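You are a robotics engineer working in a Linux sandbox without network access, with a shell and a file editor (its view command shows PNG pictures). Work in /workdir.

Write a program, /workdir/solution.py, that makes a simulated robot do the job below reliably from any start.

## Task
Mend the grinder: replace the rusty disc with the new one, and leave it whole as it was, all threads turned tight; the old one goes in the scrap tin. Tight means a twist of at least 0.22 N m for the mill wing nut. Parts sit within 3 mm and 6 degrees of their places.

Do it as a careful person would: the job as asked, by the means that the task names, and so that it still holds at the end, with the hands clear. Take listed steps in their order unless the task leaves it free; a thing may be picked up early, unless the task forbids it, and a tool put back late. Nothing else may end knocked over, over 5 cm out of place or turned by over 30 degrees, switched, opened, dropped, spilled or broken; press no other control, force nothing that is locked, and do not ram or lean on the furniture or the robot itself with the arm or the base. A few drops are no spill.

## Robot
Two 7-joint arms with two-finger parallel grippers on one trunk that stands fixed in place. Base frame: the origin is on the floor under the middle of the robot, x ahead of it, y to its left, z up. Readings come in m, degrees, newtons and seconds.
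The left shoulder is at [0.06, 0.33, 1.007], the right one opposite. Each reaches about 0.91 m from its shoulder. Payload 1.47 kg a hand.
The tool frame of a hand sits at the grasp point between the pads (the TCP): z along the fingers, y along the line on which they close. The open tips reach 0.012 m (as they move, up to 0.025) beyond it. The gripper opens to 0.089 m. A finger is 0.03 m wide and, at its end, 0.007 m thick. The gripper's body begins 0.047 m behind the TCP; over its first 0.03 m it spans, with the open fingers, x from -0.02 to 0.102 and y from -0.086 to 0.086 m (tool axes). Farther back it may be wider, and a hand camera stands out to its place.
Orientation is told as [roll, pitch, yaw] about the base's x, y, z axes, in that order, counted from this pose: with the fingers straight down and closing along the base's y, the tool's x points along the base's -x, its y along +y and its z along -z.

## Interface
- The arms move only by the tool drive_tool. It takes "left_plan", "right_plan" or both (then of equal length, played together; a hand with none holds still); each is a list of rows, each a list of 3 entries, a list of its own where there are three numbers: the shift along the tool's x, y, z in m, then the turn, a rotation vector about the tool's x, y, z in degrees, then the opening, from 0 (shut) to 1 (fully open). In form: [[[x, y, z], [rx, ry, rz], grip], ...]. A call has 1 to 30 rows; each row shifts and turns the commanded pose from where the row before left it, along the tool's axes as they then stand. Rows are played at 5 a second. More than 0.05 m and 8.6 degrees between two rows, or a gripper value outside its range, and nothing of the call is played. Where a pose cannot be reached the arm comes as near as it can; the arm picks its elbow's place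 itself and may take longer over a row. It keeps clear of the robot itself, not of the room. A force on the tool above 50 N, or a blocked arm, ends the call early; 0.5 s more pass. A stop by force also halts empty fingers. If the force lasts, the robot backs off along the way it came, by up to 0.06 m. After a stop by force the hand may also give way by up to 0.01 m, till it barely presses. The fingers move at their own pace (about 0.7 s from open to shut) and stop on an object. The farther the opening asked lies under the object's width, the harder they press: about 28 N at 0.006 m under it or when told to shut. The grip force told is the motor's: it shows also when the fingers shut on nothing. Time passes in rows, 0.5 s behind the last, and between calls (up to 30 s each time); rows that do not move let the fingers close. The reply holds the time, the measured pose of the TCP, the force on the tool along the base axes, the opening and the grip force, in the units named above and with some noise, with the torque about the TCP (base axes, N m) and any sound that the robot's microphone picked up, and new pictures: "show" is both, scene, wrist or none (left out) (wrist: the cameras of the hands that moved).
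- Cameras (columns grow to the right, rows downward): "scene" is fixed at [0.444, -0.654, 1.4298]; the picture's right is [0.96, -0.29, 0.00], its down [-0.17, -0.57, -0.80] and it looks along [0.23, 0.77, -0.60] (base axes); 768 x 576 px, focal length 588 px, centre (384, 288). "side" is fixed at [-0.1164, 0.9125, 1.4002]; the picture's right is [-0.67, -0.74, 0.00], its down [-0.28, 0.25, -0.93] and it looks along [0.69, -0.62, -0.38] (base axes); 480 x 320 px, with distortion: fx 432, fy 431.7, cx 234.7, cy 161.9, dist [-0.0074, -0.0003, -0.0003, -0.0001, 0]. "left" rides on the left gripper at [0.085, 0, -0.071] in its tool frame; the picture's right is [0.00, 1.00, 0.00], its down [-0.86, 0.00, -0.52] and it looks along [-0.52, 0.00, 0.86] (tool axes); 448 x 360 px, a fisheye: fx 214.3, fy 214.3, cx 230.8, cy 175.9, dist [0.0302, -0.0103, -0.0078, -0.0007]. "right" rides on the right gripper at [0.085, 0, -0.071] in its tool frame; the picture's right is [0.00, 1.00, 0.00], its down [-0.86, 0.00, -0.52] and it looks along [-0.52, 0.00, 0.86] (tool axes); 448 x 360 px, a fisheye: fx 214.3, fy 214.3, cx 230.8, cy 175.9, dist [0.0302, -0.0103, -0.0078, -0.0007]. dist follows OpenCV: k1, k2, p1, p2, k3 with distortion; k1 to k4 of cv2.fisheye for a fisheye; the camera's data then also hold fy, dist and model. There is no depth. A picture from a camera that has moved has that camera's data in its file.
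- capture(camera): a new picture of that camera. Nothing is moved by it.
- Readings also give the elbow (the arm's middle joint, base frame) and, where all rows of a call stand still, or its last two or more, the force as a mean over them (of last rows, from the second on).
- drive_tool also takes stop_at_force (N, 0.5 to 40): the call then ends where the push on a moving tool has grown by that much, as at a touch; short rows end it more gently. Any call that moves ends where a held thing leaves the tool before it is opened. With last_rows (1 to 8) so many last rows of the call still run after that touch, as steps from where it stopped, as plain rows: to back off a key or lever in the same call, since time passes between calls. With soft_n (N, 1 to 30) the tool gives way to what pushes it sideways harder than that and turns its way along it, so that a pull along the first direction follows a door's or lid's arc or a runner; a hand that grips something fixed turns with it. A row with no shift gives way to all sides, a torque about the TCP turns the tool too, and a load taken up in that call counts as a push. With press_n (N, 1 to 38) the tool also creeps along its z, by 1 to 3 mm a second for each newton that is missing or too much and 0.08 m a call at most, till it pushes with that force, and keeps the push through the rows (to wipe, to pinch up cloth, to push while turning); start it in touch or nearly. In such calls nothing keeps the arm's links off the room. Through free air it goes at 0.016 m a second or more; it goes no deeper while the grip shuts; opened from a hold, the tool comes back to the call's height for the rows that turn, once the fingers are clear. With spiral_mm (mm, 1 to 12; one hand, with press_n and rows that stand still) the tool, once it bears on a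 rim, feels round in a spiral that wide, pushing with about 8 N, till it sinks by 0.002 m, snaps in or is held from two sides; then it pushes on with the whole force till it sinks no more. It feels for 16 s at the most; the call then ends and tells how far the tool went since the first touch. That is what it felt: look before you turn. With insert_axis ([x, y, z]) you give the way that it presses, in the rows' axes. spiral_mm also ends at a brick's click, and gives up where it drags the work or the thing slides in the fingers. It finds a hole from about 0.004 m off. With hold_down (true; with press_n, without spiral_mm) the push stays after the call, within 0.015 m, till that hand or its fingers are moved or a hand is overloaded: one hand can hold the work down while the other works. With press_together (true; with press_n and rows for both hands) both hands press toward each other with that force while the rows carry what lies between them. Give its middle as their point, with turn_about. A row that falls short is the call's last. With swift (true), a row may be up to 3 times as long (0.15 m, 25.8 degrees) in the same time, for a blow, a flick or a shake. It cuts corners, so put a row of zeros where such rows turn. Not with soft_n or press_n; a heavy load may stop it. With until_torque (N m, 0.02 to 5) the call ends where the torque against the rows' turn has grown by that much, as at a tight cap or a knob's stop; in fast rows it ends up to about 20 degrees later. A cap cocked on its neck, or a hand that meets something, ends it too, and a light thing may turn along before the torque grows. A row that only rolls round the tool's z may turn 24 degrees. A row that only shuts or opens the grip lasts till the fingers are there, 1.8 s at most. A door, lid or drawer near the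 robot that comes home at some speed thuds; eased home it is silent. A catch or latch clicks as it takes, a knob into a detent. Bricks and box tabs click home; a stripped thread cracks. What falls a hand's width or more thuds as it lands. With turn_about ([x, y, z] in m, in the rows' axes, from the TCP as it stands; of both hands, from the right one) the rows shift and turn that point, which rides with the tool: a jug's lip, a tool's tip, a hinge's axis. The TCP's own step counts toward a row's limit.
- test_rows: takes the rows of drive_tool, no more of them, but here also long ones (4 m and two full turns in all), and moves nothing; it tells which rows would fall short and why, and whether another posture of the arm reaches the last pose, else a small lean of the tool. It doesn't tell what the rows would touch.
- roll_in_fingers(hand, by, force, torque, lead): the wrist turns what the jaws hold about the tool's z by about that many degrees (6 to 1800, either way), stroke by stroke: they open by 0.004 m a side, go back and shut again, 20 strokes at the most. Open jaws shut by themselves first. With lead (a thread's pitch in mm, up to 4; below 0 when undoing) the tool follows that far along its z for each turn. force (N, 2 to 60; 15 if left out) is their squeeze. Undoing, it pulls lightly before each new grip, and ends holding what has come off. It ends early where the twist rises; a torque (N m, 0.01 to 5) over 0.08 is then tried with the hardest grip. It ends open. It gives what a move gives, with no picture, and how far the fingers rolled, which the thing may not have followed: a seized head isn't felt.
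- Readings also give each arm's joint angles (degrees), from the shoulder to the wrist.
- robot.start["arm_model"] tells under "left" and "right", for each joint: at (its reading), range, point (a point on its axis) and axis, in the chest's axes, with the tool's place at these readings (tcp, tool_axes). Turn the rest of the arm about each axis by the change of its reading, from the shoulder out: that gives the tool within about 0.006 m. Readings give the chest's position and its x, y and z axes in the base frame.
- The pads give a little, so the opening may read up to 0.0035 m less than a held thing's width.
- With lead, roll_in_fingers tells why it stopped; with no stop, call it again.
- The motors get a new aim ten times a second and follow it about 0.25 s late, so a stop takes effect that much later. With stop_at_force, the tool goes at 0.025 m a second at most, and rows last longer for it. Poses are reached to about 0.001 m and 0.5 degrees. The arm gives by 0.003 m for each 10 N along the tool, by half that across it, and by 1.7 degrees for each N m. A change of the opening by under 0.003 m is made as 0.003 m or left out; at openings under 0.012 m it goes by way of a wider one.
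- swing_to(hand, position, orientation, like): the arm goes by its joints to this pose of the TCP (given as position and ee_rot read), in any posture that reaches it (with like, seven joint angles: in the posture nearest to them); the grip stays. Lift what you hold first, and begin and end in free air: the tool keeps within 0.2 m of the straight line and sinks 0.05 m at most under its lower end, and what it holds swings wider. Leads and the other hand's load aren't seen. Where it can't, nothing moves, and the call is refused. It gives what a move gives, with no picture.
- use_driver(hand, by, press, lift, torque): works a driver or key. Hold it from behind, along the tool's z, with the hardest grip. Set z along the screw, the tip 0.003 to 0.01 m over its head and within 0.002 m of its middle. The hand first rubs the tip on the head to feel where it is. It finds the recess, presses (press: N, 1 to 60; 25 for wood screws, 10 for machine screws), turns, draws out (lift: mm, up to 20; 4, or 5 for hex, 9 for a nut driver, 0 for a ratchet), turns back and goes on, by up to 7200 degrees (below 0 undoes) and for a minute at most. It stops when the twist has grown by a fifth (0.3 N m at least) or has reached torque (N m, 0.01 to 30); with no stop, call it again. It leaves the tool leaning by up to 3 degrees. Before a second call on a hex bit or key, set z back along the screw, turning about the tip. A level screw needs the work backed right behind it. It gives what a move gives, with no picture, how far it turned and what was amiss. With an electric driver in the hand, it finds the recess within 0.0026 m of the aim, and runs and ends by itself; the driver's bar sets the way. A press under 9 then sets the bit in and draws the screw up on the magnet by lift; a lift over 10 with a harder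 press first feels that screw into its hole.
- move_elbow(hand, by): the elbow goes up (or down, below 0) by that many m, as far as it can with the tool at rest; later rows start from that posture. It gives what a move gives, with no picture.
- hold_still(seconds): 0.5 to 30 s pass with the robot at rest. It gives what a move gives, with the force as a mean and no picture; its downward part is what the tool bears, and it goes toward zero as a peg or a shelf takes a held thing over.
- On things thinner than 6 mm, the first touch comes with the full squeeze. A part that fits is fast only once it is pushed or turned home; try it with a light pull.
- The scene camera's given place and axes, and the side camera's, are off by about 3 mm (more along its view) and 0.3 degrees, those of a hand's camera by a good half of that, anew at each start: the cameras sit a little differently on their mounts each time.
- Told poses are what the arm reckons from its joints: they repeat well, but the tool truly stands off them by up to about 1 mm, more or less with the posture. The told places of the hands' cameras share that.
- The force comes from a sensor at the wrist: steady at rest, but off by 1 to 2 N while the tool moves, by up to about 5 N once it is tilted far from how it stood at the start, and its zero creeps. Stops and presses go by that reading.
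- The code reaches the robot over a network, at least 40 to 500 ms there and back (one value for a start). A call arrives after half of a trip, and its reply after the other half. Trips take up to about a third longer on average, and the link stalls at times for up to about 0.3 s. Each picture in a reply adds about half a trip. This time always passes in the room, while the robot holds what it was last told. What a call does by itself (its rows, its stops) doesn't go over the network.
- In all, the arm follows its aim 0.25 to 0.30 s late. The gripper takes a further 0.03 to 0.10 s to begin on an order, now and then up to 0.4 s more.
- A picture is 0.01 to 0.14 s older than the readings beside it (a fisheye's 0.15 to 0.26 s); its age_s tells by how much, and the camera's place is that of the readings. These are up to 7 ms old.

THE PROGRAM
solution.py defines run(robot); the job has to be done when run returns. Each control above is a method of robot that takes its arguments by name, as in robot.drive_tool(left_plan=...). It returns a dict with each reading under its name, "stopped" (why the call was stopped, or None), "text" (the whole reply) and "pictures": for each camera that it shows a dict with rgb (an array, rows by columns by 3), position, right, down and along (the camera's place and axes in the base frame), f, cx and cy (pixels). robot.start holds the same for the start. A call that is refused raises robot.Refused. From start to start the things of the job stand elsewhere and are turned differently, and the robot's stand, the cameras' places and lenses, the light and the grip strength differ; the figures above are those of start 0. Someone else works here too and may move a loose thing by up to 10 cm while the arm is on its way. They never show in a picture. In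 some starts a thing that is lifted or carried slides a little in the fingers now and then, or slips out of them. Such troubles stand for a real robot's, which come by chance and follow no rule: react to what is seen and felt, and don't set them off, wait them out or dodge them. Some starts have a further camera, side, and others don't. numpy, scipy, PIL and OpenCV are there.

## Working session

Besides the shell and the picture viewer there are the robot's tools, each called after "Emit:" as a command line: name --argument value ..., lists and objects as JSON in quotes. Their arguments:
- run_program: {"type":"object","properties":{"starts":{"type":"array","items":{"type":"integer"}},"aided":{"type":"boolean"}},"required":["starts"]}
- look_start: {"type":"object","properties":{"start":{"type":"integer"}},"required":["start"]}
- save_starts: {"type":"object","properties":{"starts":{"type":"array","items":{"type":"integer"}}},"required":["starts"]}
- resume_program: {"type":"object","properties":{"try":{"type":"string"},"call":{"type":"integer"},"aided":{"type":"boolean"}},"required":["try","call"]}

Start 0 reads:
t: 0.0
left_position: [0.3614, 0.2894, 1.1414]
left_ee_rot: [0.1, 0.0, 0.0]
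left_wrist_force: [-0.1, -0.2, 0.0]
left_wrist_torque: [0.03, -0.01, 0.0]
left_width: 0.0889
left_grip_force: 0.0
left_joint angles: [67.2, -43.2, -34.3, 115.3, -23.2, 101.6, -144.1]
left_elbow: [0.0219, 0.4969, 1.2501]
right_position: [0.3837, -0.0802, 1.1235]
right_ee_rot: [-0.1, -0.1, -0.1]
right_wrist_force: [0.0, 0.0, -0.1]
right_wrist_torque: [0.0, 0.0, 0.0]
right_width: 0.0889
right_grip_force: 0.1
right_joint angles: [39.0, -12.5, -1.1, 104.5, -0.4, 88.0, -141.9]
right_elbow: [0.0511, -0.3391, 1.3041]
chest position: [-0.0, 0.0, 1.007]
chest axes: [[1.0, 0.0, 0.0], [0.0, 1.0, 0.0], [0.0, 0.0, 1.0]]
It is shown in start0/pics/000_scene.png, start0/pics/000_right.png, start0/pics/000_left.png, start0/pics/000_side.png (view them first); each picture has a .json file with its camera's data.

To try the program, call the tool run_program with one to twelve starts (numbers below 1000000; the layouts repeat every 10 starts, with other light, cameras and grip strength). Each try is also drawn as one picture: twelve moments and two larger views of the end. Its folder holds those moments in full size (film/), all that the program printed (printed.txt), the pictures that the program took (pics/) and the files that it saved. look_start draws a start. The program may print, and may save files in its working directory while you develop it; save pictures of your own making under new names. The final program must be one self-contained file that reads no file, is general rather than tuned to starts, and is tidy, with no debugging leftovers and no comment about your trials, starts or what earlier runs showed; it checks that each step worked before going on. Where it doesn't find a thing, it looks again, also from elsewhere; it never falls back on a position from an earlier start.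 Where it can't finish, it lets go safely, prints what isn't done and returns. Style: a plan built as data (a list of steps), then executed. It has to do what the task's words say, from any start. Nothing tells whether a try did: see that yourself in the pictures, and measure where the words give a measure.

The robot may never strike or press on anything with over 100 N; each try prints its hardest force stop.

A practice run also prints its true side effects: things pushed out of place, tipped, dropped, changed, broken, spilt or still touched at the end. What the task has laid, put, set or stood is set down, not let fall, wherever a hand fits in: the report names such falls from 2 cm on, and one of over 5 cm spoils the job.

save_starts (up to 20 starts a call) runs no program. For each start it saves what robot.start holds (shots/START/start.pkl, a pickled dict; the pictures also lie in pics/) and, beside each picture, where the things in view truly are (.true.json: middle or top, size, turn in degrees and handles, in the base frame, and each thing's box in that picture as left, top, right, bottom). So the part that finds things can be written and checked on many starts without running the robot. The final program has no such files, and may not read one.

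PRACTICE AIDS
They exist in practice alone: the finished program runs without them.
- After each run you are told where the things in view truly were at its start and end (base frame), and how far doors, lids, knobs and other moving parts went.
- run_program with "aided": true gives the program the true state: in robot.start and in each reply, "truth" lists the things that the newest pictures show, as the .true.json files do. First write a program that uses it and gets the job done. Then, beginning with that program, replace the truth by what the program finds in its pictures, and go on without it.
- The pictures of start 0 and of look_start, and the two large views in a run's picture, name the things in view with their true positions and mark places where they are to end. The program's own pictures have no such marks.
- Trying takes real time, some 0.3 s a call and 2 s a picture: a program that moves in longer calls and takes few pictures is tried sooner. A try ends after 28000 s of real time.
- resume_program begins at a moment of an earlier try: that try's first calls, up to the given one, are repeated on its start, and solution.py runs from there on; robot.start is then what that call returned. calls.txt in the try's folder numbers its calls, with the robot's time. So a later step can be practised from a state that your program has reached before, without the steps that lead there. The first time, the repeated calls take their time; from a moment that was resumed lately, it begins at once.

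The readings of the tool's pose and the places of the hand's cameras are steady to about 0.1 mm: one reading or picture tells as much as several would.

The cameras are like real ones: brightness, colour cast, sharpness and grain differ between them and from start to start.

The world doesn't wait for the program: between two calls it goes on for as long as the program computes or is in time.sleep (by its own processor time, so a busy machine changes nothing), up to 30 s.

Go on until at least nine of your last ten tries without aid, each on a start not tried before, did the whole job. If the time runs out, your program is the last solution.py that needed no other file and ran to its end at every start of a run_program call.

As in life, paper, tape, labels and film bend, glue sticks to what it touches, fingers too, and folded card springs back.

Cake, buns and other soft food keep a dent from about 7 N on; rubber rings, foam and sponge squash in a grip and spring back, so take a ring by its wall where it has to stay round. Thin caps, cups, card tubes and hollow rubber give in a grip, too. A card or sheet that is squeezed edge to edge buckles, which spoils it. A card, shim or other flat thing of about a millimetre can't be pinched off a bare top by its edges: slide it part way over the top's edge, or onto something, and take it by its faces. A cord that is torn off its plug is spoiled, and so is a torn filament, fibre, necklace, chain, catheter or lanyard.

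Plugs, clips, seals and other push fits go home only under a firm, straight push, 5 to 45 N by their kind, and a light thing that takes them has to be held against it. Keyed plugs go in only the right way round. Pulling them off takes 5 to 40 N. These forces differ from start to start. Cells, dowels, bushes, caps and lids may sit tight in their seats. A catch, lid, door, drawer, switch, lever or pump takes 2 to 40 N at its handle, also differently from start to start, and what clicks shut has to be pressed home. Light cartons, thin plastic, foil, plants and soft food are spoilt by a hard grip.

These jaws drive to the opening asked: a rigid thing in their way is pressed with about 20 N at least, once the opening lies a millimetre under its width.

```bash
cd /workdir; ls -laR . | head -60; cat start0/pics/*.json; nproc; free -g; python3 -c "import cv2, scipy, numpy; print(cv2.__version__, scipy.__version__, numpy.__version__)"; pip list 2>/dev/null
```

```text
.:
total 16
drwxr-xr-x  4 agent agent 4096 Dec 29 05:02 .
drwxr-xr-x 22 root  root  4096 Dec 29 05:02 ..
drwxr-xr-x  2 agent agent 4096 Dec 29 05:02 pics
drwxr-xr-x  3 agent agent 4096 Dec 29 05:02 start0

./pics:
total 8
drwxr-xr-x 2 agent agent 4096 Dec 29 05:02 .
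drwxr-xr-x 4 agent agent 4096 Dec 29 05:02 ..

./start0:
total 12
drwxr-xr-x 3 agent agent 4096 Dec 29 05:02 .
drwxr-xr-x 4 agent agent 4096 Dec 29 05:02 ..
drwxr-xr-x 2 agent agent 4096 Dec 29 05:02 pics

./start0/pics:
total 1284
drwxr-xr-x 2 agent agent   4096 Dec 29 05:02 .
drwxr-xr-x 3 agent agent   4096 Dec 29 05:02 ..
-rw-r--r-- 1 agent agent    271 Jan  1  1970 000_left.json
-rw-r--r-- 1 agent agent 209573 Jan  1  1970 000_left.png
-rw-r--r-- 1 agent agent    275 Jan  1  1970 000_right.json
-rw-r--r-- 1 agent agent 239288 Jan  1  1970 000_right.png
-rw-r--r-- 1 agent agent    197 Jan  1  1970 000_scene.json
-rw-r--r-- 1 agent agent 608007 Jan  1  1970 000_scene.png
-rw-r--r-- 1 agent agent    280 Jan  1  1970 000_side.json
-rw-r--r-- 1 agent agent 224905 Jan  1  1970 000_side.png
{"position": [0.2761, 0.29, 1.2127], "right": [-0.0002, 1.0, 0.0008], "down": [0.8567, -0.0002, 0.5159], "along": [0.5159, 0.0008, -0.8567], "f": 214.3, "cx": 230.8, "cy": 175.9, "fy": 214.3, "dist": [0.0302, -0.0103, -0.0078, -0.0007], "model": "fisheye", "age_s": 0.17}{"position": [0.2984, -0.081, 1.1942], "right": [0.0019, 1.0, -0.0024], "down": [0.8548, -0.0004, 0.5188], "along": [0.5188, -0.0029, -0.8548], "f": 214.3, "cx": 230.8, "cy": 175.9, "fy": 214.3, "dist": [0.0302, -0.0103, -0.0078, -0.0007], "model": "fisheye", "age_s": 0.218}{"position": [0.444, -0.654, 1.4298], "right": [0.9578, -0.2875, 0.0], "down": [-0.1724, -0.5742, -0.8004], "along": [0.2301, 0.7666, -0.5995], "f": 588.1, "cx": 384.0, "cy": 288.0, "age_s": 0.096}{"position": [-0.1164, 0.9125, 1.4002], "right": [-0.6696, -0.7427, 0.0], "down": [-0.279, 0.2515, -0.9268], "along": [0.6884, -0.6206, -0.3756], "f": 432.0, "cx": 234.7, "cy": 161.9, "fy": 431.7, "dist": [-0.0074, -0.0003, -0.0003, -0.0001, 0], "model": "radial",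 "age_s": 0.071}2
               total        used        free      shared  buff/cache   available
Mem:               3           0           3           0           0           3
Swap:              0           0           0
4.12.0 1.16.1 2.3.5
```

View /workdir/start0/pics/000_scene.png

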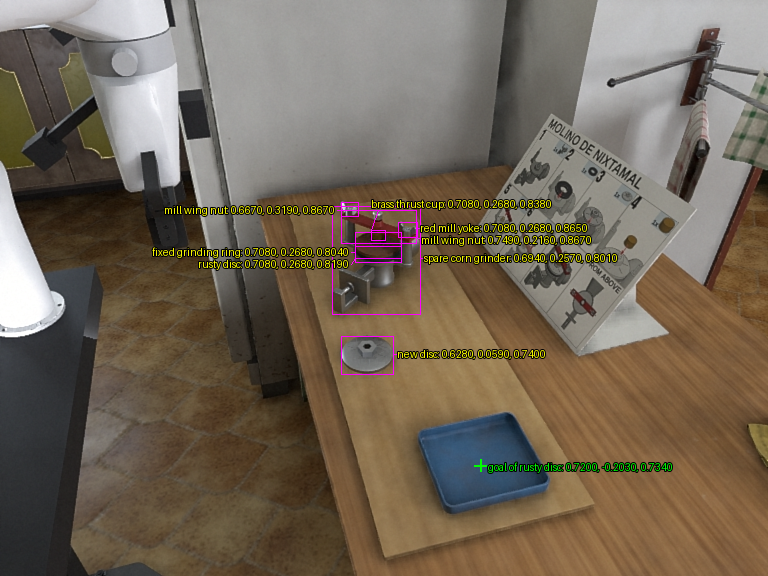

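View /workdir/start0/pics/000_right.png

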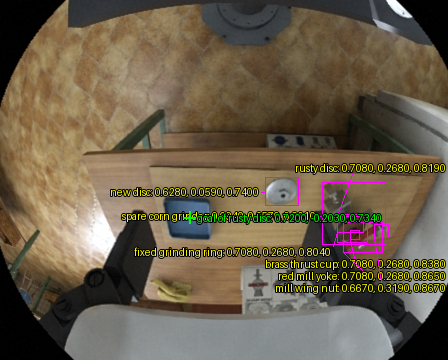

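View /workdir/start0/pics/000_left.png

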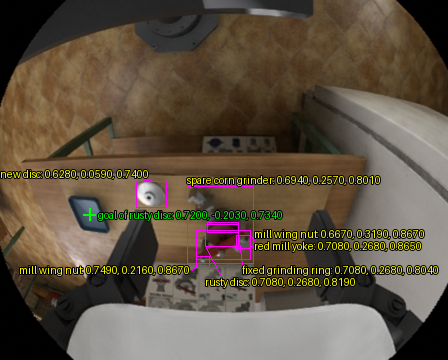

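View /workdir/start0/pics/000_side.png

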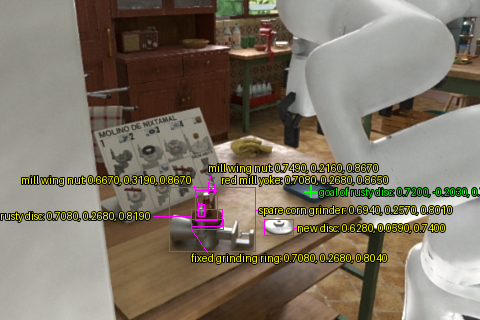

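Emit:
save_starts --starts '[0,1,2,3,4,5,6,7,8,9,10,11,12,13,14,15,16,17,18,19]'

```text
shots/0: start.pkl, pics/000_scene.true.json, pics/000_right.true.json, pics/000_left.true.json, pics/000_side.true.json
shots/1: start.pkl, pics/000_scene.true.json, pics/000_right.true.json, pics/000_left.true.json, pics/000_side.true.json
shots/2: start.pkl, pics/000_scene.true.json, pics/000_right.true.json, pics/000_left.true.json, pics/000_side.true.json
shots/3: start.pkl, pics/000_scene.true.json, pics/000_right.true.json, pics/000_left.true.json, pics/000_side.true.json
shots/4: start.pkl, pics/000_scene.true.json, pics/000_right.true.json, pics/000_left.true.json, pics/000_side.true.json
shots/5: start.pkl, pics/000_scene.true.json, pics/000_right.true.json, pics/000_left.true.json, pics/000_side.true.json
shots/6: start.pkl, pics/000_scene.true.json, pics/000_right.true.json, pics/000_left.true.json, pics/000_side.true.json
shots/7: start.pkl, pics/000_scene.true.json, pics/000_right.true.json, pics/000_left.true.json, pics/000_side.true.json
shots/8: start.pkl, pics/000_scene.true.json, pics/000_right.true.json, pics/000_left.true.json, pics/000_side.true.json
shots/9: start.pkl, pics/000_scene.true.json, pics/000_right.true.json, pics/000_left.true.json, pics/000_side.true.json
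shots/10: start.pkl, pics/000_scene.true.json, pics/000_right.true.json, pics/000_left.true.json, pics/000_side.true.json
shots/11: start.pkl, pics/000_scene.true.json, pics/000_right.true.json, pics/000_left.true.json, pics/000_side.true.json
shots/12: start.pkl, pics/000_scene.true.json, pics/000_right.true.json, pics/000_left.true.json, pics/000_side.true.json
shots/13: start.pkl, pics/000_scene.true.json, pics/000_right.true.json, pics/000_left.true.json, pics/000_side.true.json
shots/14: start.pkl, pics/000_scene.true.json, pics/000_right.true.json, pics/000_left.true.json, pics/000_side.true.json
shots/15: start.pkl, pics/000_scene.true.json, pics/000_right.true.json, pics/000_left.true.json, pics/000_side.true.json
shots/16: start.pkl, pics/000_scene.true.json, pics/000_right.true.json, pics/000_left.true.json, pics/000_side.true.json
shots/17: start.pkl, pics/000_scene.true.json, pics/000_right.true.json, pics/000_left.true.json, pics/000_side.true.json
shots/18: start.pkl, pics/000_scene.true.json, pics/000_right.true.json, pics/000_left.true.json, pics/000_side.true.json
shots/19: start.pkl, pics/000_scene.true.json, pics/000_right.true.json, pics/000_left.true.json, pics/000_side.true.json
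```

```bash
cd /workdir; ls shots/0 shots/0/pics; cat shots/0/pics/000_scene.true.json; echo; python3 -c "
import pickle
d=pickle.load(open('shots/0/start.pkl','rb'))
for k,v in d.items():
    if k=='pictures':
        for c,p in v.items(): print(c,{a:(b if a!='rgb' else b.shape) for a,b in p.items()})
    else: print(k,repr(v))
"
```

```text
shots/0:
pics
start.pkl

shots/0/pics:
000_left.json
000_left.png
000_left.true.json
000_right.json
000_right.png
000_right.true.json
000_scene.json
000_scene.png
000_scene.true.json
000_side.json
000_side.png
000_side.true.json
{"time_s": 0.0, "things": [{"name": "spare corn grinder", "centre": [0.694, 0.257, 0.801], "size": [0.158, 0.229, 0.142], "yaw": -51.0, "tilt": 0, "foot_top_z": [0.73, 0.872], "box": [332, 206, 420, 314]}, {"name": "fixed grinding ring", "centre": [0.708, 0.268, 0.804], "size": [0.088, 0.088, 0.009], "yaw": -51.0, "tilt": 0, "foot_top_z": [0.8, 0.809], "box": [355, 246, 401, 262]}, {"name": "new disc", "centre": [0.628, 0.059, 0.74], "size": [0.088, 0.088, 0.021], "yaw": 76.0, "tilt": 0, "foot_top_z": [0.73, 0.751], "box": [341, 336, 393, 374]}, {"name": "brass thrust cup", "centre": [0.708, 0.268, 0.838], "size": [0.026, 0.026, 0.016], "yaw": -51.0, "tilt": 0, "foot_top_z": [0.83, 0.846], "box": [371, 230, 385, 240]}, {"name": "red mill yoke", "centre": [0.708, 0.268, 0.865], "size": [0.158, 0.024, 0.034], "yaw": -51.0, "tilt": 0, "foot_top_z": [0.848, 0.882], "box": [341, 210, 416, 243]}, {"name": "mill wing nut", "centre": [0.667, 0.319, 0.867], "size": [0.038, 0.017, 0.022], "yaw": -51.0, "tilt": 0, "foot_top_z": [0.856, 0.878], "box": [341, 202, 358, 216]}, {"name": "mill wing nut", "centre": [0.749, 0.216, 0.867], "size": [0.038, 0.017, 0.022], "yaw": -51.0, "tilt": 0, "foot_top_z": [0.856, 0.878], "box":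 [398, 222, 417, 237]}, {"name": "rusty disc", "centre": [0.708, 0.268, 0.819], "size": [0.088, 0.088, 0.021], "yaw": -51.0, "tilt": 0, "foot_top_z": [0.809, 0.83], "box": [355, 232, 401, 258]}, {"name": "scrap tin", "top": [0.72, -0.203, 0.734], "size": [0.12, 0.14], "yaw": -92.0}]}
stopped None
text 't: 0.0\nleft_position: [0.3614, 0.2894, 1.1414]\nleft_ee_rot: [0.1, 0.0, 0.0]\nleft_wrist_force: [-0.1, -0.2, 0.0]\nleft_wrist_torque: [0.03, -0.01, 0.0]\nleft_width: 0.0889\nleft_grip_force: 0.0\nleft_joint angles: [67.2, -43.2, -34.3, 115.3, -23.2, 101.6, -144.1]\nleft_elbow: [0.0219, 0.4969, 1.2501]\nright_position: [0.3837, -0.0802, 1.1235]\nright_ee_rot: [-0.1, -0.1, -0.1]\nright_wrist_force: [0.0, 0.0, -0.1]\nright_wrist_torque: [0.0, 0.0, 0.0]\nright_width: 0.0889\nright_grip_force: 0.1\nright_joint angles: [39.0, -12.5, -1.1, 104.5, -0.4, 88.0, -141.9]\nright_elbow: [0.0511, -0.3391, 1.3041]\nchest position: [-0.0, 0.0, 1.007]\nchest axes: [[1.0, 0.0, 0.0], [0.0, 1.0, 0.0], [0.0, 0.0, 1.0]]'
t 0.0
left_position [0.3614, 0.2894, 1.1414]
left_ee_rot [0.1, 0.0, 0.0]
left_wrist_force [-0.1, -0.2, 0.0]
left_wrist_torque [0.03, -0.01, 0.0]
left_width 0.0889
left_grip_force 0.0
left_joint angles [67.2, -43.2, -34.3, 115.3, -23.2, 101.6, -144.1]
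left_elbow [0.0219, 0.4969, 1.2501]
right_position [0.3837, -0.0802, 1.1235]
right_ee_rot [-0.1, -0.1, -0.1]
right_wrist_force [0.0, 0.0, -0.1]
right_wrist_torque [0.0, 0.0, 0.0]
right_width 0.0889
right_grip_force 0.1
right_joint angles [39.0, -12.5, -1.1, 104.5, -0.4, 88.0, -141.9]
right_elbow [0.0511, -0.3391, 1.3041]
chest position [-0.0, 0.0, 1.007]
chest axes [[1.0, 0.0, 0.0], [0.0, 1.0, 0.0], [0.0, 0.0, 1.0]]
scene {'position': array([ 0.444 , -0.654 ,  1.4298]), 'right': array([ 0.9578, -0.2875,  0.    ]), 'down': array([-0.1724, -0.5742, -0.8004]), 'along': array([ 0.2301,  0.7666, -0.5995]), 'f': 588.1, 'cx': 384.0, 'cy': 288.0, 'age_s': 0.096, 'rgb': (576, 768, 3)}
right {'position': array([ 0.2984, -0.081 ,  1.1942]), 'right': array([ 0.0019,  1.    , -0.0024]), 'down': array([ 8.548e-01, -4.000e-04,  5.188e-01]), 'along': array([ 0.5188, -0.0029, -0.8548]), 'f': 214.3, 'cx': 230.8, 'cy': 175.9, 'fy': 214.3, 'dist': array([ 0.0302, -0.0103, -0.0078, -0.0007]), 'model': 'fisheye', 'age_s': 0.218, 'rgb': (360, 448, 3)}
left {'position': array([0.2761, 0.29  , 1.2127]), 'right': array([-2.e-04,  1.e+00,  8.e-04]), 'down': array([ 8.567e-01, -2.000e-04,  5.159e-01]), 'along': array([ 5.159e-01,  8.000e-04, -8.567e-01]), 'f': 214.3, 'cx': 230.8, 'cy': 175.9, 'fy': 214.3, 'dist': array([ 0.0302, -0.0103, -0.0078, -0.0007]), 'model': 'fisheye', 'age_s': 0.17, 'rgb': (360, 448, 3)}
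side {'position': array([-0.1164,  0.9125,  1.4002]), 'right': array([-0.6696, -0.7427,  0.    ]), 'down': array([-0.279 ,  0.2515, -0.9268]), 'along': array([ 0.6884, -0.6206, -0.3756]), 'f': 432.0, 'cx': 234.7, 'cy': 161.9, 'fy': 431.7, 'dist': array([-0.0074, -0.0003, -0.0003, -0.0001,  0.    ]), 'model': 'radial', 'age_s': 0.071, 'rgb': (320, 480, 3)}
arm_model {'left': {'at': [67.24, -43.22, -34.3, 115.32, -23.25, 101.61, -144.08], 'range': [[-175.0, 175.0], [-116.0, 118.0], [-175.0, 175.0], [-3.0, 181.0], [-175.0, 175.0], [-95.0, 178.0], [-175.0, 175.0]], 'point': [[0.06, 0.33, 0.0], [0.06, 0.33, 0.0], [-0.0176, 0.515, 0.2135], [0.0219, 0.4973, 0.2432], [0.3001, 0.3335, 0.3814], [0.3001, 0.3335, 0.3814], [0.3615, 0.2891, 0.2843]], 'axis': [[0.0, 0.0, -1.0], [0.9222, 0.3868, 0.0], [0.2649, -0.6315, -0.7288], [0.603, 0.6982, -0.3858], [-0.7935, 0.5749, -0.1997], [0.5865, 0.8099, 0.001], [0.0007, -0.0017, 1.0]], 'slides': [False, False, False, False, False, False, False], 'tcp': [0.3614, 0.2893, 0.1345], 'tool_axes': [[-1.0, -0.0001, 0.0007], [-0.0001, 1.0, 0.0017], [-0.0007, 0.0017, -1.0]]}, 'right': {'at': [39.04, -12.52, -1.1, 104.5, -0.4, 87.97, -141.9], 'range': [[-175.0, 175.0], [-116.0, 118.0], [-175.0, 175.0], [-3.0, 181.0], [-175.0, 175.0], [-95.0, 178.0], [-175.0, 175.0]], 'point': [[0.06, -0.33, 0.0], [0.06, -0.33, 0.0], [0.0106, -0.37, 0.286], [0.0511, -0.3385, 0.2974], [0.3232, -0.1265, 0.3631], [0.3232, -0.1265, 0.3631], [0.3833, -0.0799, 0.2661]], 'axis': [[0.0, 0.0, 1.0], [-0.6299, 0.7767, 0.0], [-0.1684, -0.1366, 0.9762], [-0.6152, 0.7883, 0.0041], [0.7878, 0.615, -0.0345], [-0.6154, 0.7882, -0.0028], [0.0025, -0.0017, -1.0]], 'slides': [False, False, False, False, False, False, False], 'tcp': [0.3837, -0.0801, 0.1163], 'tool_axes': [[-1.0, 0.0021, -0.0025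], [0.0021, 1.0, -0.0017], [0.0025, -0.0017, -1.0]]}}
```

View /workdir/shots/0/pics/000_scene.png

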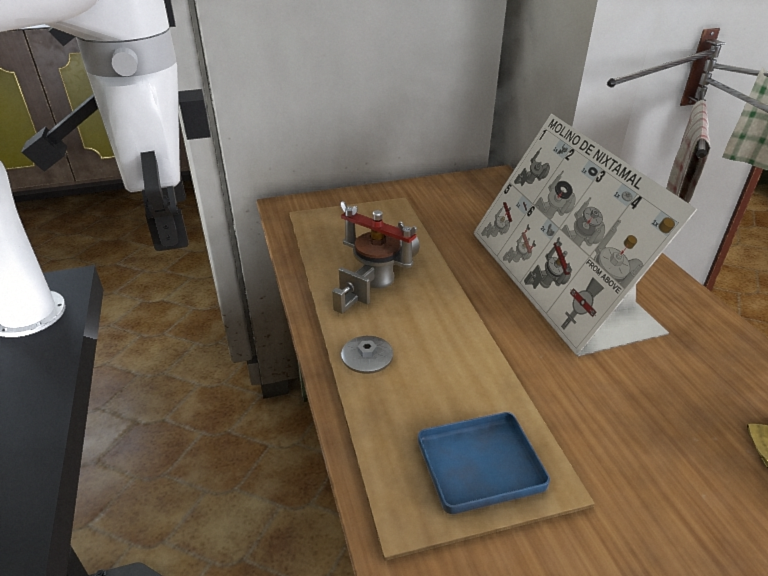

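```bash
cd /workdir; mkdir -p dev; cat > dev/sheet.py <<'E'
import json,pickle,numpy as np,cv2
ims=[]
for s in range(20):
    d=pickle.load(open(f'shots/{s}/start.pkl','rb'))
    T=json.load(open(f'shots/{s}/pics/000_scene.true.json'))['things']
    print(s,list(d['pictures']),d['left_position'],d['right_position'],d['chest position'],d['pictures']['scene']['position'],d['pictures']['scene']['f'])
    if s<12:
      for t in T: print('    ',t['name'],t.get('centre',t.get('top')),t['size'],t['yaw'],t.get('foot_top_z'))
    ims.append(d['pictures']['scene']['rgb'])
for k in range(2):
    a=[cv2.resize(i,(512,384),interpolation=cv2.INTER_AREA) for i in ims[k*10:k*10+10]]
    a+= [a[0]*0]*2
    cv2.imwrite(f'dev/sheet{k}.png',np.vstack([np.hstack(a[r*3:r*3+3]) for r in range(4)])[:,:,::-1])
im=ims[0]
cv2.imwrite('dev/z.png',np.hstack([cv2.resize(im[180:390,300:450],None,fx=4,fy=4,interpolation=cv2.INTER_CUBIC),cv2.resize(im[110:360,470:700],(773,840),interpolation=cv2.INTER_CUBIC)])[:,:,::-1])
E
python3 dev/sheet.py
```

```text
0 ['scene', 'right', 'left', 'side'] [0.3614, 0.2894, 1.1414] [0.3837, -0.0802, 1.1235] [-0.0, 0.0, 1.007] [ 0.444  -0.654   1.4298] 588.1
     spare corn grinder [0.694, 0.257, 0.801] [0.158, 0.229, 0.142] -51.0 [0.73, 0.872]
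     fixed grinding ring [0.708, 0.268, 0.804] [0.088, 0.088, 0.009] -51.0 [0.8, 0.809]
     new disc [0.628, 0.059, 0.74] [0.088, 0.088, 0.021] 76.0 [0.73, 0.751]
     brass thrust cup [0.708, 0.268, 0.838] [0.026, 0.026, 0.016] -51.0 [0.83, 0.846]
     red mill yoke [0.708, 0.268, 0.865] [0.158, 0.024, 0.034] -51.0 [0.848, 0.882]
     mill wing nut [0.667, 0.319, 0.867] [0.038, 0.017, 0.022] -51.0 [0.856, 0.878]
     mill wing nut [0.749, 0.216, 0.867] [0.038, 0.017, 0.022] -51.0 [0.856, 0.878]
     rusty disc [0.708, 0.268, 0.819] [0.088, 0.088, 0.021] -51.0 [0.809, 0.83]
     scrap tin [0.72, -0.203, 0.734] [0.12, 0.14] -92.0 None
1 ['scene', 'right', 'left', 'side'] [0.39, 0.2493, 1.0747] [0.3861, -0.0683, 1.0851] [0.0, -0.0001, 1.0072] [ 0.4389 -0.9191  1.6266] 791.3
     spare corn grinder [0.711, 0.262, 0.801] [0.158, 0.229, 0.142] -85.0 [0.73, 0.872]
     fixed grinding ring [0.728, 0.264, 0.804] [0.088, 0.088, 0.009] -85.0 [0.8, 0.809]
     new disc [0.671, 0.034, 0.74] [0.088, 0.088, 0.021] -174.0 [0.73, 0.751]
     brass thrust cup [0.728, 0.264, 0.838] [0.026, 0.026, 0.016] -85.0 [0.83, 0.846]
     red mill yoke [0.728, 0.264, 0.865] [0.158, 0.024, 0.034] -85.0 [0.848, 0.882]
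     mill wing nut [0.722, 0.329, 0.867] [0.038, 0.017, 0.022] -85.0 [0.856, 0.878]
     mill wing nut [0.734, 0.198, 0.867] [0.038, 0.017, 0.022] -85.0 [0.856, 0.878]
     rusty disc [0.728, 0.264, 0.819] [0.088, 0.088, 0.021] -85.0 [0.809, 0.83]
     scrap tin [0.682, -0.128, 0.734] [0.12, 0.14] 149.0 None
2 ['scene', 'right', 'left', 'side'] [0.3509, 0.3014, 1.1185] [0.4628, 0.0105, 1.095] [0.0001, -0.0, 1.007] [0.3581 0.6648 1.6011] 751.4
     spare corn grinder [0.702, 0.37, 0.801] [0.158, 0.229, 0.142] -134.0 [0.73, 0.872]
     fixed grinding ring [0.715, 0.358, 0.804] [0.088, 0.088, 0.009] -134.0 [0.8, 0.809]
     new disc [0.747, 0.114, 0.74] [0.088, 0.088, 0.021] 61.0 [0.73, 0.751]
     brass thrust cup [0.715, 0.358, 0.838] [0.026, 0.026, 0.016] -134.0 [0.83, 0.846]
     red mill yoke [0.715, 0.358, 0.865] [0.158, 0.024, 0.034] -134.0 [0.848, 0.882]
     mill wing nut [0.76, 0.406, 0.867] [0.038, 0.017, 0.022] -134.0 [0.856, 0.878]
     mill wing nut [0.669, 0.31, 0.867] [0.038, 0.017, 0.022] -134.0 [0.856, 0.878]
     rusty disc [0.715, 0.358, 0.819] [0.088, 0.088, 0.021] -134.0 [0.809, 0.83]
     scrap tin [0.765, -0.104, 0.734] [0.12, 0.14] -89.0 None
3 ['scene', 'right', 'left', 'side'] [0.349, 0.177, 1.1397] [0.3693, -0.1306, 1.1114] [-0.0, 0.0001, 1.0072] [ 0.5376 -0.6158  1.5995] 621.5
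     spare corn grinder [0.723, 0.168, 0.801] [0.158, 0.229, 0.142] -64.0 [0.73, 0.872]
     fixed grinding ring [0.738, 0.176, 0.804] [0.088, 0.088, 0.009] -64.0 [0.8, 0.809]
     new disc [0.578, -0.026, 0.74] [0.088, 0.088, 0.021] 106.0 [0.73, 0.751]
     brass thrust cup [0.738, 0.176, 0.838] [0.026, 0.026, 0.016] -64.0 [0.83, 0.846]
     red mill yoke [0.738, 0.176, 0.865] [0.158, 0.024, 0.034] -64.0 [0.848, 0.882]
     mill wing nut [0.709, 0.235, 0.867] [0.038, 0.017, 0.022] -64.0 [0.856, 0.878]
     mill wing nut [0.768, 0.117, 0.867] [0.038, 0.017, 0.022] -64.0 [0.856, 0.878]
     rusty disc [0.738, 0.176, 0.819] [0.088, 0.088, 0.021] -64.0 [0.809, 0.83]
     scrap tin [0.703, -0.248, 0.734] [0.12, 0.14] -92.0 None
4 ['scene', 'right', 'left', 'side'] [0.2507, 0.5536, 1.0682] [0.3797, -0.0963, 1.1033] [-0.0, 0.0, 1.0073] [ 0.1446 -0.6831  1.4709] 730.9
     spare corn grinder [0.701, 0.199, 0.801] [0.158, 0.229, 0.142] -114.0 [0.73, 0.872]
     fixed grinding ring [0.718, 0.192, 0.804] [0.088, 0.088, 0.009] -114.0 [0.8, 0.809]
     new disc [0.619, -0.052, 0.74] [0.088, 0.088, 0.021] -179.0 [0.73, 0.751]
     brass thrust cup [0.718, 0.192, 0.838] [0.026, 0.026, 0.016] -114.0 [0.83, 0.846]
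     red mill yoke [0.718, 0.192, 0.865] [0.158, 0.024, 0.034] -114.0 [0.848, 0.882]
     mill wing nut [0.744, 0.253, 0.867] [0.038, 0.017, 0.022] -114.0 [0.856, 0.878]
     mill wing nut [0.691, 0.132, 0.867] [0.038, 0.017, 0.022] -114.0 [0.856, 0.878]
     rusty disc [0.718, 0.192, 0.819] [0.088, 0.088, 0.021] -114.0 [0.809, 0.83]
     scrap tin [0.741, -0.302, 0.734] [0.12, 0.14] -90.0 NoneTraceback (most recent call last):
  File "/workdir/dev/sheet.py", line 8, in <module>
    for t in T: print('    ',t['name'],t.get('centre',t.get('top')),t['size'],t['yaw'],t.get('foot_top_z'))
                                                                    ~^^^^^^^^
KeyError: 'size'
```

View /workdir/dev/z.png

```text
The path /workdir/dev/z.png does not exist. Please provide a valid path.
```

View /workdir/dev/sheet0.png

```text
The path /workdir/dev/sheet0.png does not exist. Please provide a valid path.
```

```bash
cd /workdir; sed -i "s/t\['size'\],t\['yaw'\]/t.get('size'),t.get('yaw')/; s/if s<12/if 4<s<12/" dev/sheet.py; python3 dev/sheet.py; cat shots/5/pics/000_scene.true.json
```

```text
0 ['scene', 'right', 'left', 'side'] [0.3614, 0.2894, 1.1414] [0.3837, -0.0802, 1.1235] [-0.0, 0.0, 1.007] [ 0.444  -0.654   1.4298] 588.1
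1 ['scene', 'right', 'left', 'side'] [0.39, 0.2493, 1.0747] [0.3861, -0.0683, 1.0851] [0.0, -0.0001, 1.0072] [ 0.4389 -0.9191  1.6266] 791.3
2 ['scene', 'right', 'left', 'side'] [0.3509, 0.3014, 1.1185] [0.4628, 0.0105, 1.095] [0.0001, -0.0, 1.007] [0.3581 0.6648 1.6011] 751.4
3 ['scene', 'right', 'left', 'side'] [0.349, 0.177, 1.1397] [0.3693, -0.1306, 1.1114] [-0.0, 0.0001, 1.0072] [ 0.5376 -0.6158  1.5995] 621.5
4 ['scene', 'right', 'left', 'side'] [0.2507, 0.5536, 1.0682] [0.3797, -0.0963, 1.1033] [-0.0, 0.0, 1.0073] [ 0.1446 -0.6831  1.4709] 730.9
5 ['scene', 'right', 'left', 'side'] [0.4932, 0.4312, 1.0914] [0.391, -0.0221, 1.1569] [0.0001, 0.0, 1.0071] [ 0.5711 -0.5263  1.418 ] 639.2
     spare corn grinder [0.726, 0.387, 0.801] [0.158, 0.229, 0.142] -76.0 [0.73, 0.872]
     fixed grinding ring [0.743, 0.392, 0.804] [0.088, 0.088, 0.009] -76.0 [0.8, 0.809]
     new disc [0.584, 0.177, 0.74] [0.088, 0.088, 0.021] -142.0 [0.73, 0.751]
     brass thrust cup [0.743, 0.392, 0.838] [0.026, 0.026, 0.016] -76.0 [0.83, 0.846]
     red mill yoke [0.743, 0.392, 0.865] [0.158, 0.024, 0.034] -76.0 [0.848, 0.882]
     mill wing nut [0.727, 0.456, 0.867] [0.038, 0.017, 0.022] -76.0 [0.856, 0.878]
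     mill wing nut [0.759, 0.328, 0.867] [0.038, 0.017, 0.022] -76.0 [0.856, 0.878]
     rusty disc [0.743, 0.392, 0.819] [0.088, 0.088, 0.021] -76.0 [0.809, 0.83]
     scrap tin [0.712, 0.009, 0.734] [0.12, 0.14] -94.0 None
     mill board [0.717, 0.354, 0.725] [0.88, 0.29, 0.01] -94.0 [0.72, 0.73]
6 ['scene', 'right', 'left', 'side'] [0.2969, 0.653, 1.1334] [0.3843, -0.075, 1.1507] [-0.0001, 0.0001, 1.0069] [ 0.9686 -0.5402  1.6079] 540.7
     spare corn grinder [0.704, 0.237, 0.801] [0.158, 0.229, 0.142] -111.0 [0.73, 0.872]
     fixed grinding ring [0.72, 0.231, 0.804] [0.088, 0.088, 0.009] -111.0 [0.8, 0.809]
     new disc [0.744, 0.036, 0.74] [0.088, 0.088, 0.021] 157.0 [0.73, 0.751]
     brass thrust cup [0.72, 0.231, 0.838] [0.026, 0.026, 0.016] -111.0 [0.83, 0.846]
     red mill yoke [0.72, 0.231, 0.865] [0.158, 0.024, 0.034] -111.0 [0.848, 0.882]
     mill wing nut [0.744, 0.293, 0.867] [0.038, 0.017, 0.022] -111.0 [0.856, 0.878]
     mill wing nut [0.696, 0.17, 0.867] [0.038, 0.017, 0.022] -111.0 [0.856, 0.878]
     rusty disc [0.72, 0.231, 0.819] [0.088, 0.088, 0.021] -111.0 [0.809, 0.83]
     scrap tin [0.723, -0.183, 0.734] [0.12, 0.14] -89.0 None
     fridge door [0.413, 0.994, 0.933] None None None
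7 ['scene', 'right', 'left', 'side'] [0.3243, 0.2194, 1.1567] [0.4622, -0.0218, 1.1347] [-0.0, 0.0002, 1.0071] [ 0.6274 -0.6596  1.4005] 602.0
     spare corn grinder [0.728, 0.316, 0.801] [0.158, 0.229, 0.142] -113.0 [0.73, 0.872]
     fixed grinding ring [0.744, 0.31, 0.804] [0.088, 0.088, 0.009] -113.0 [0.8, 0.809]
     new disc [0.612, -0.011, 0.74] [0.088, 0.088, 0.021] 27.0 [0.73, 0.751]
     brass thrust cup [0.744, 0.31, 0.838] [0.026, 0.026, 0.016] -113.0 [0.83, 0.846]
     red mill yoke [0.744, 0.31, 0.865] [0.158, 0.024, 0.034] -113.0 [0.848, 0.882]
     mill wing nut [0.77, 0.37, 0.867] [0.038, 0.017, 0.022] -113.0 [0.856, 0.878]
     mill wing nut [0.717, 0.249, 0.867] [0.038, 0.017, 0.022] -113.0 [0.856, 0.878]
     rusty disc [0.744, 0.31, 0.819] [0.088, 0.088, 0.021] -113.0 [0.809, 0.83]
     scrap tin [0.767, -0.143, 0.734] [0.12, 0.14] -85.0 None
8 ['scene', 'right', 'left', 'side'] [0.3888, 0.2512, 1.1054] [0.423, -0.1862, 1.0686] [-0.0, -0.0, 1.0072] [0.4076 0.5923 1.5433] 791.3
     spare corn grinder [0.707, 0.141, 0.801] [0.158, 0.229, 0.142] -95.0 [0.73, 0.872]
     fixed grinding ring [0.725, 0.139, 0.804] [0.088, 0.088, 0.009] -95.0 [0.8, 0.809]
     new disc [0.715, -0.042, 0.74] [0.088, 0.088, 0.021] 176.0 [0.73, 0.751]
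     brass thrust cup [0.725, 0.139, 0.838] [0.026, 0.026, 0.016] -95.0 [0.83, 0.846]
     red mill yoke [0.725, 0.139, 0.865] [0.158, 0.024, 0.034] -95.0 [0.848, 0.882]
     mill wing nut [0.731, 0.205, 0.867] [0.038, 0.017, 0.022] -95.0 [0.856, 0.878]
     mill wing nut [0.719, 0.073, 0.867] [0.038, 0.017, 0.022] -95.0 [0.856, 0.878]
     rusty disc [0.725, 0.139, 0.819] [0.088, 0.088, 0.021] -95.0 [0.809, 0.83]
     scrap tin [0.734, -0.172, 0.734] [0.12, 0.14] -92.0 None
9 ['scene', 'right', 'left', 'side'] [0.3671, 0.2823, 1.0959] [0.3904, -0.0311, 1.0893] [-0.0, 0.0, 1.0071] [ 0.2886 -0.2099  1.6995] 769.0
     spare corn grinder [0.727, 0.278, 0.801] [0.158, 0.229, 0.142] -68.0 [0.73, 0.872]
     fixed grinding ring [0.744, 0.285, 0.804] [0.088, 0.088, 0.009] -68.0 [0.8, 0.809]
     new disc [0.576, 0.098, 0.74] [0.088, 0.088, 0.021] 75.0 [0.73, 0.751]
     brass thrust cup [0.744, 0.285, 0.838] [0.026, 0.026, 0.016] -68.0 [0.83, 0.846]
     red mill yoke [0.744, 0.285, 0.865] [0.158, 0.024, 0.034] -68.0 [0.848, 0.882]
     mill wing nut [0.719, 0.346, 0.867] [0.038, 0.017, 0.022] -68.0 [0.856, 0.878]
     mill wing nut [0.768, 0.223, 0.867] [0.038, 0.017, 0.022] -68.0 [0.856, 0.878]
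     rusty disc [0.744, 0.285, 0.819] [0.088, 0.088, 0.021] -68.0 [0.809, 0.83]
     scrap tin [0.711, -0.015, 0.734] [0.12, 0.14] -7.0 None
10 ['scene', 'right', 'left', 'side'] [0.3845, 0.2579, 1.0572] [0.3822, -0.0841, 1.1264] [-0.0001, -0.0001, 1.0069] [ 0.4606 -0.6244  1.4656] 579.1
     spare corn grinder [0.694, 0.257, 0.801] [0.158, 0.229, 0.142] -51.0 [0.73, 0.872]
     fixed grinding ring [0.708, 0.268, 0.804] [0.088, 0.088, 0.009] -51.0 [0.8, 0.809]
     new disc [0.628, 0.059, 0.74] [0.088, 0.088, 0.021] 76.0 [0.73, 0.751]
     brass thrust cup [0.708, 0.268, 0.838] [0.026, 0.026, 0.016] -51.0 [0.83, 0.846]
     red mill yoke [0.708, 0.268, 0.865] [0.158, 0.024, 0.034] -51.0 [0.848, 0.882]
     mill wing nut [0.667, 0.319, 0.867] [0.038, 0.017, 0.022] -51.0 [0.856, 0.878]
     mill wing nut [0.749, 0.216, 0.867] [0.038, 0.017, 0.022] -51.0 [0.856, 0.878]
     rusty disc [0.708, 0.268, 0.819] [0.088, 0.088, 0.021] -51.0 [0.809, 0.83]
     scrap tin [0.72, -0.203, 0.734] [0.12, 0.14] -92.0 None
11 ['scene', 'right', 'left', 'side'] [0.3681, 0.2804, 1.1018] [0.3781, -0.0996, 1.1265] [-0.0002, -0.0, 1.0072] [ 0.4676 -0.5596  1.5273] 604.1
     spare corn grinder [0.711, 0.262, 0.801] [0.158, 0.229, 0.142] -85.0 [0.73, 0.872]
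     fixed grinding ring [0.728, 0.264, 0.804] [0.088, 0.088, 0.009] -85.0 [0.8, 0.809]
     new disc [0.671, 0.034, 0.74] [0.088, 0.088, 0.021] -174.0 [0.73, 0.751]
     brass thrust cup [0.728, 0.264, 0.838] [0.026, 0.026, 0.016] -85.0 [0.83, 0.846]
     red mill yoke [0.728, 0.264, 0.865] [0.158, 0.024, 0.034] -85.0 [0.848, 0.882]
     mill wing nut [0.722, 0.329, 0.867] [0.038, 0.017, 0.022] -85.0 [0.856, 0.878]
     mill wing nut [0.734, 0.198, 0.867] [0.038, 0.017, 0.022] -85.0 [0.856, 0.878]
     rusty disc [0.728, 0.264, 0.819] [0.088, 0.088, 0.021] -85.0 [0.809, 0.83]
     scrap tin [0.682, -0.128, 0.734] [0.12, 0.14] 149.0 None
12 ['scene', 'right', 'left', 'side'] [0.3856, 0.3837, 1.1388] [0.3183, -0.0347, 1.1654] [0.0001, 0.0001, 1.0069] [ 0.3938 -0.5501  1.4181] 621.0
13 ['scene', 'right', 'left', 'side'] [0.3839, 0.2591, 1.0602] [0.37, -0.1278, 1.0823] [-0.0, -0.0001, 1.0071] [ 0.2383 -0.5885  1.5095] 646.6
14 ['scene', 'right', 'left', 'side'] [0.3906, 0.2479, 1.0703] [0.3629, -0.148, 1.082] [0.0, -0.0, 1.0071] [-0.17   -0.9097  1.2047] 791.3
15 ['scene', 'right', 'left', 'side'] [0.389, 0.3657, 1.082] [0.3904, -0.0308, 1.083] [-0.0, 0.0, 1.007] [ 0.5638 -0.4016  1.5739] 644.0
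16 ['scene', 'right', 'left', 'side'] [0.4221, 0.3275, 1.0568] [0.3815, -0.0883, 1.1232] [0.0001, 0.0, 1.007] [ 1.2133 -0.4241  1.5389] 717.2
17 ['scene', 'right', 'left', 'side'] [0.3375, 0.3164, 1.1341] [0.3874, -0.0581, 1.1085] [0.0, -0.0002, 1.007] [0.3569 0.6114 1.6149] 791.3
18 ['scene', 'right', 'left', 'side'] [0.3493, 0.1769, 1.121] [0.3764, -0.1068, 1.1016] [-0.0, 0.0001, 1.007] [0.2801 0.5287 1.5641] 791.3
19 ['scene', 'right', 'left', 'side'] [0.3568, 0.2944, 1.143] [0.3193, -0.031, 1.1381] [-0.0001, -0.0001, 1.0069] [ 0.3421 -0.3681  1.6231] 736.7
{"time_s": 0.0, "things": [{"name": "spare corn grinder", "centre": [0.726, 0.387, 0.801], "size": [0.158, 0.229, 0.142], "yaw": -76.0, "tilt": 0, "foot_top_z": [0.73, 0.872], "box": [367, 212, 499, 319]}, {"name": "fixed grinding ring", "centre": [0.743, 0.392, 0.804], "size": [0.088, 0.088, 0.009], "yaw": -76.0, "tilt": 0, "foot_top_z": [0.8, 0.809], "box": [416, 265, 467, 282]}, {"name": "new disc", "centre": [0.584, 0.177, 0.74], "size": [0.088, 0.088, 0.021], "yaw": -142.0, "tilt": 0, "foot_top_z": [0.73, 0.751], "box": [327, 366, 385, 411]}, {"name": "brass thrust cup", "centre": [0.743, 0.392, 0.838], "size": [0.026, 0.026, 0.016], "yaw": -76.0, "tilt": 0, "foot_top_z": [0.83, 0.846], "box": [434, 244, 445, 257]}, {"name": "red mill yoke", "centre": [0.743, 0.392, 0.865], "size": [0.158, 0.024, 0.034], "yaw": -76.0, "tilt": 0, "foot_top_z": [0.848, 0.882], "box": [419, 218, 469, 269]}, {"name": "mill wing nut", "centre": [0.727, 0.456, 0.867], "size": [0.038, 0.017, 0.022], "yaw": -76.0, "tilt": 0, "foot_top_z": [0.856, 0.878], "box": [424, 206, 434, 223]}, {"name": "mill wing nut", "centre": [0.759, 0.328, 0.867], "size": [0.038, 0.017, 0.022], "yaw": -76.0, "tilt": 0, "foot_top_z": [0.856, 0.878], "box": [453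, 243, 465, 263]}, {"name": "rusty disc", "centre": [0.743, 0.392, 0.819], "size": [0.088, 0.088, 0.021], "yaw": -76.0, "tilt": 0, "foot_top_z": [0.809, 0.83], "box": [416, 247, 467, 277]}, {"name": "scrap tin", "top": [0.712, 0.009, 0.734], "size": [0.12, 0.14], "yaw": -94.0}, {"name": "mill board", "centre": [0.717, 0.354, 0.725], "size": [0.88, 0.29, 0.01], "yaw": -94.0, "tilt": 0, "foot_top_z": [0.72, 0.73], "box": [328, 196, 570, 544]}]}
```

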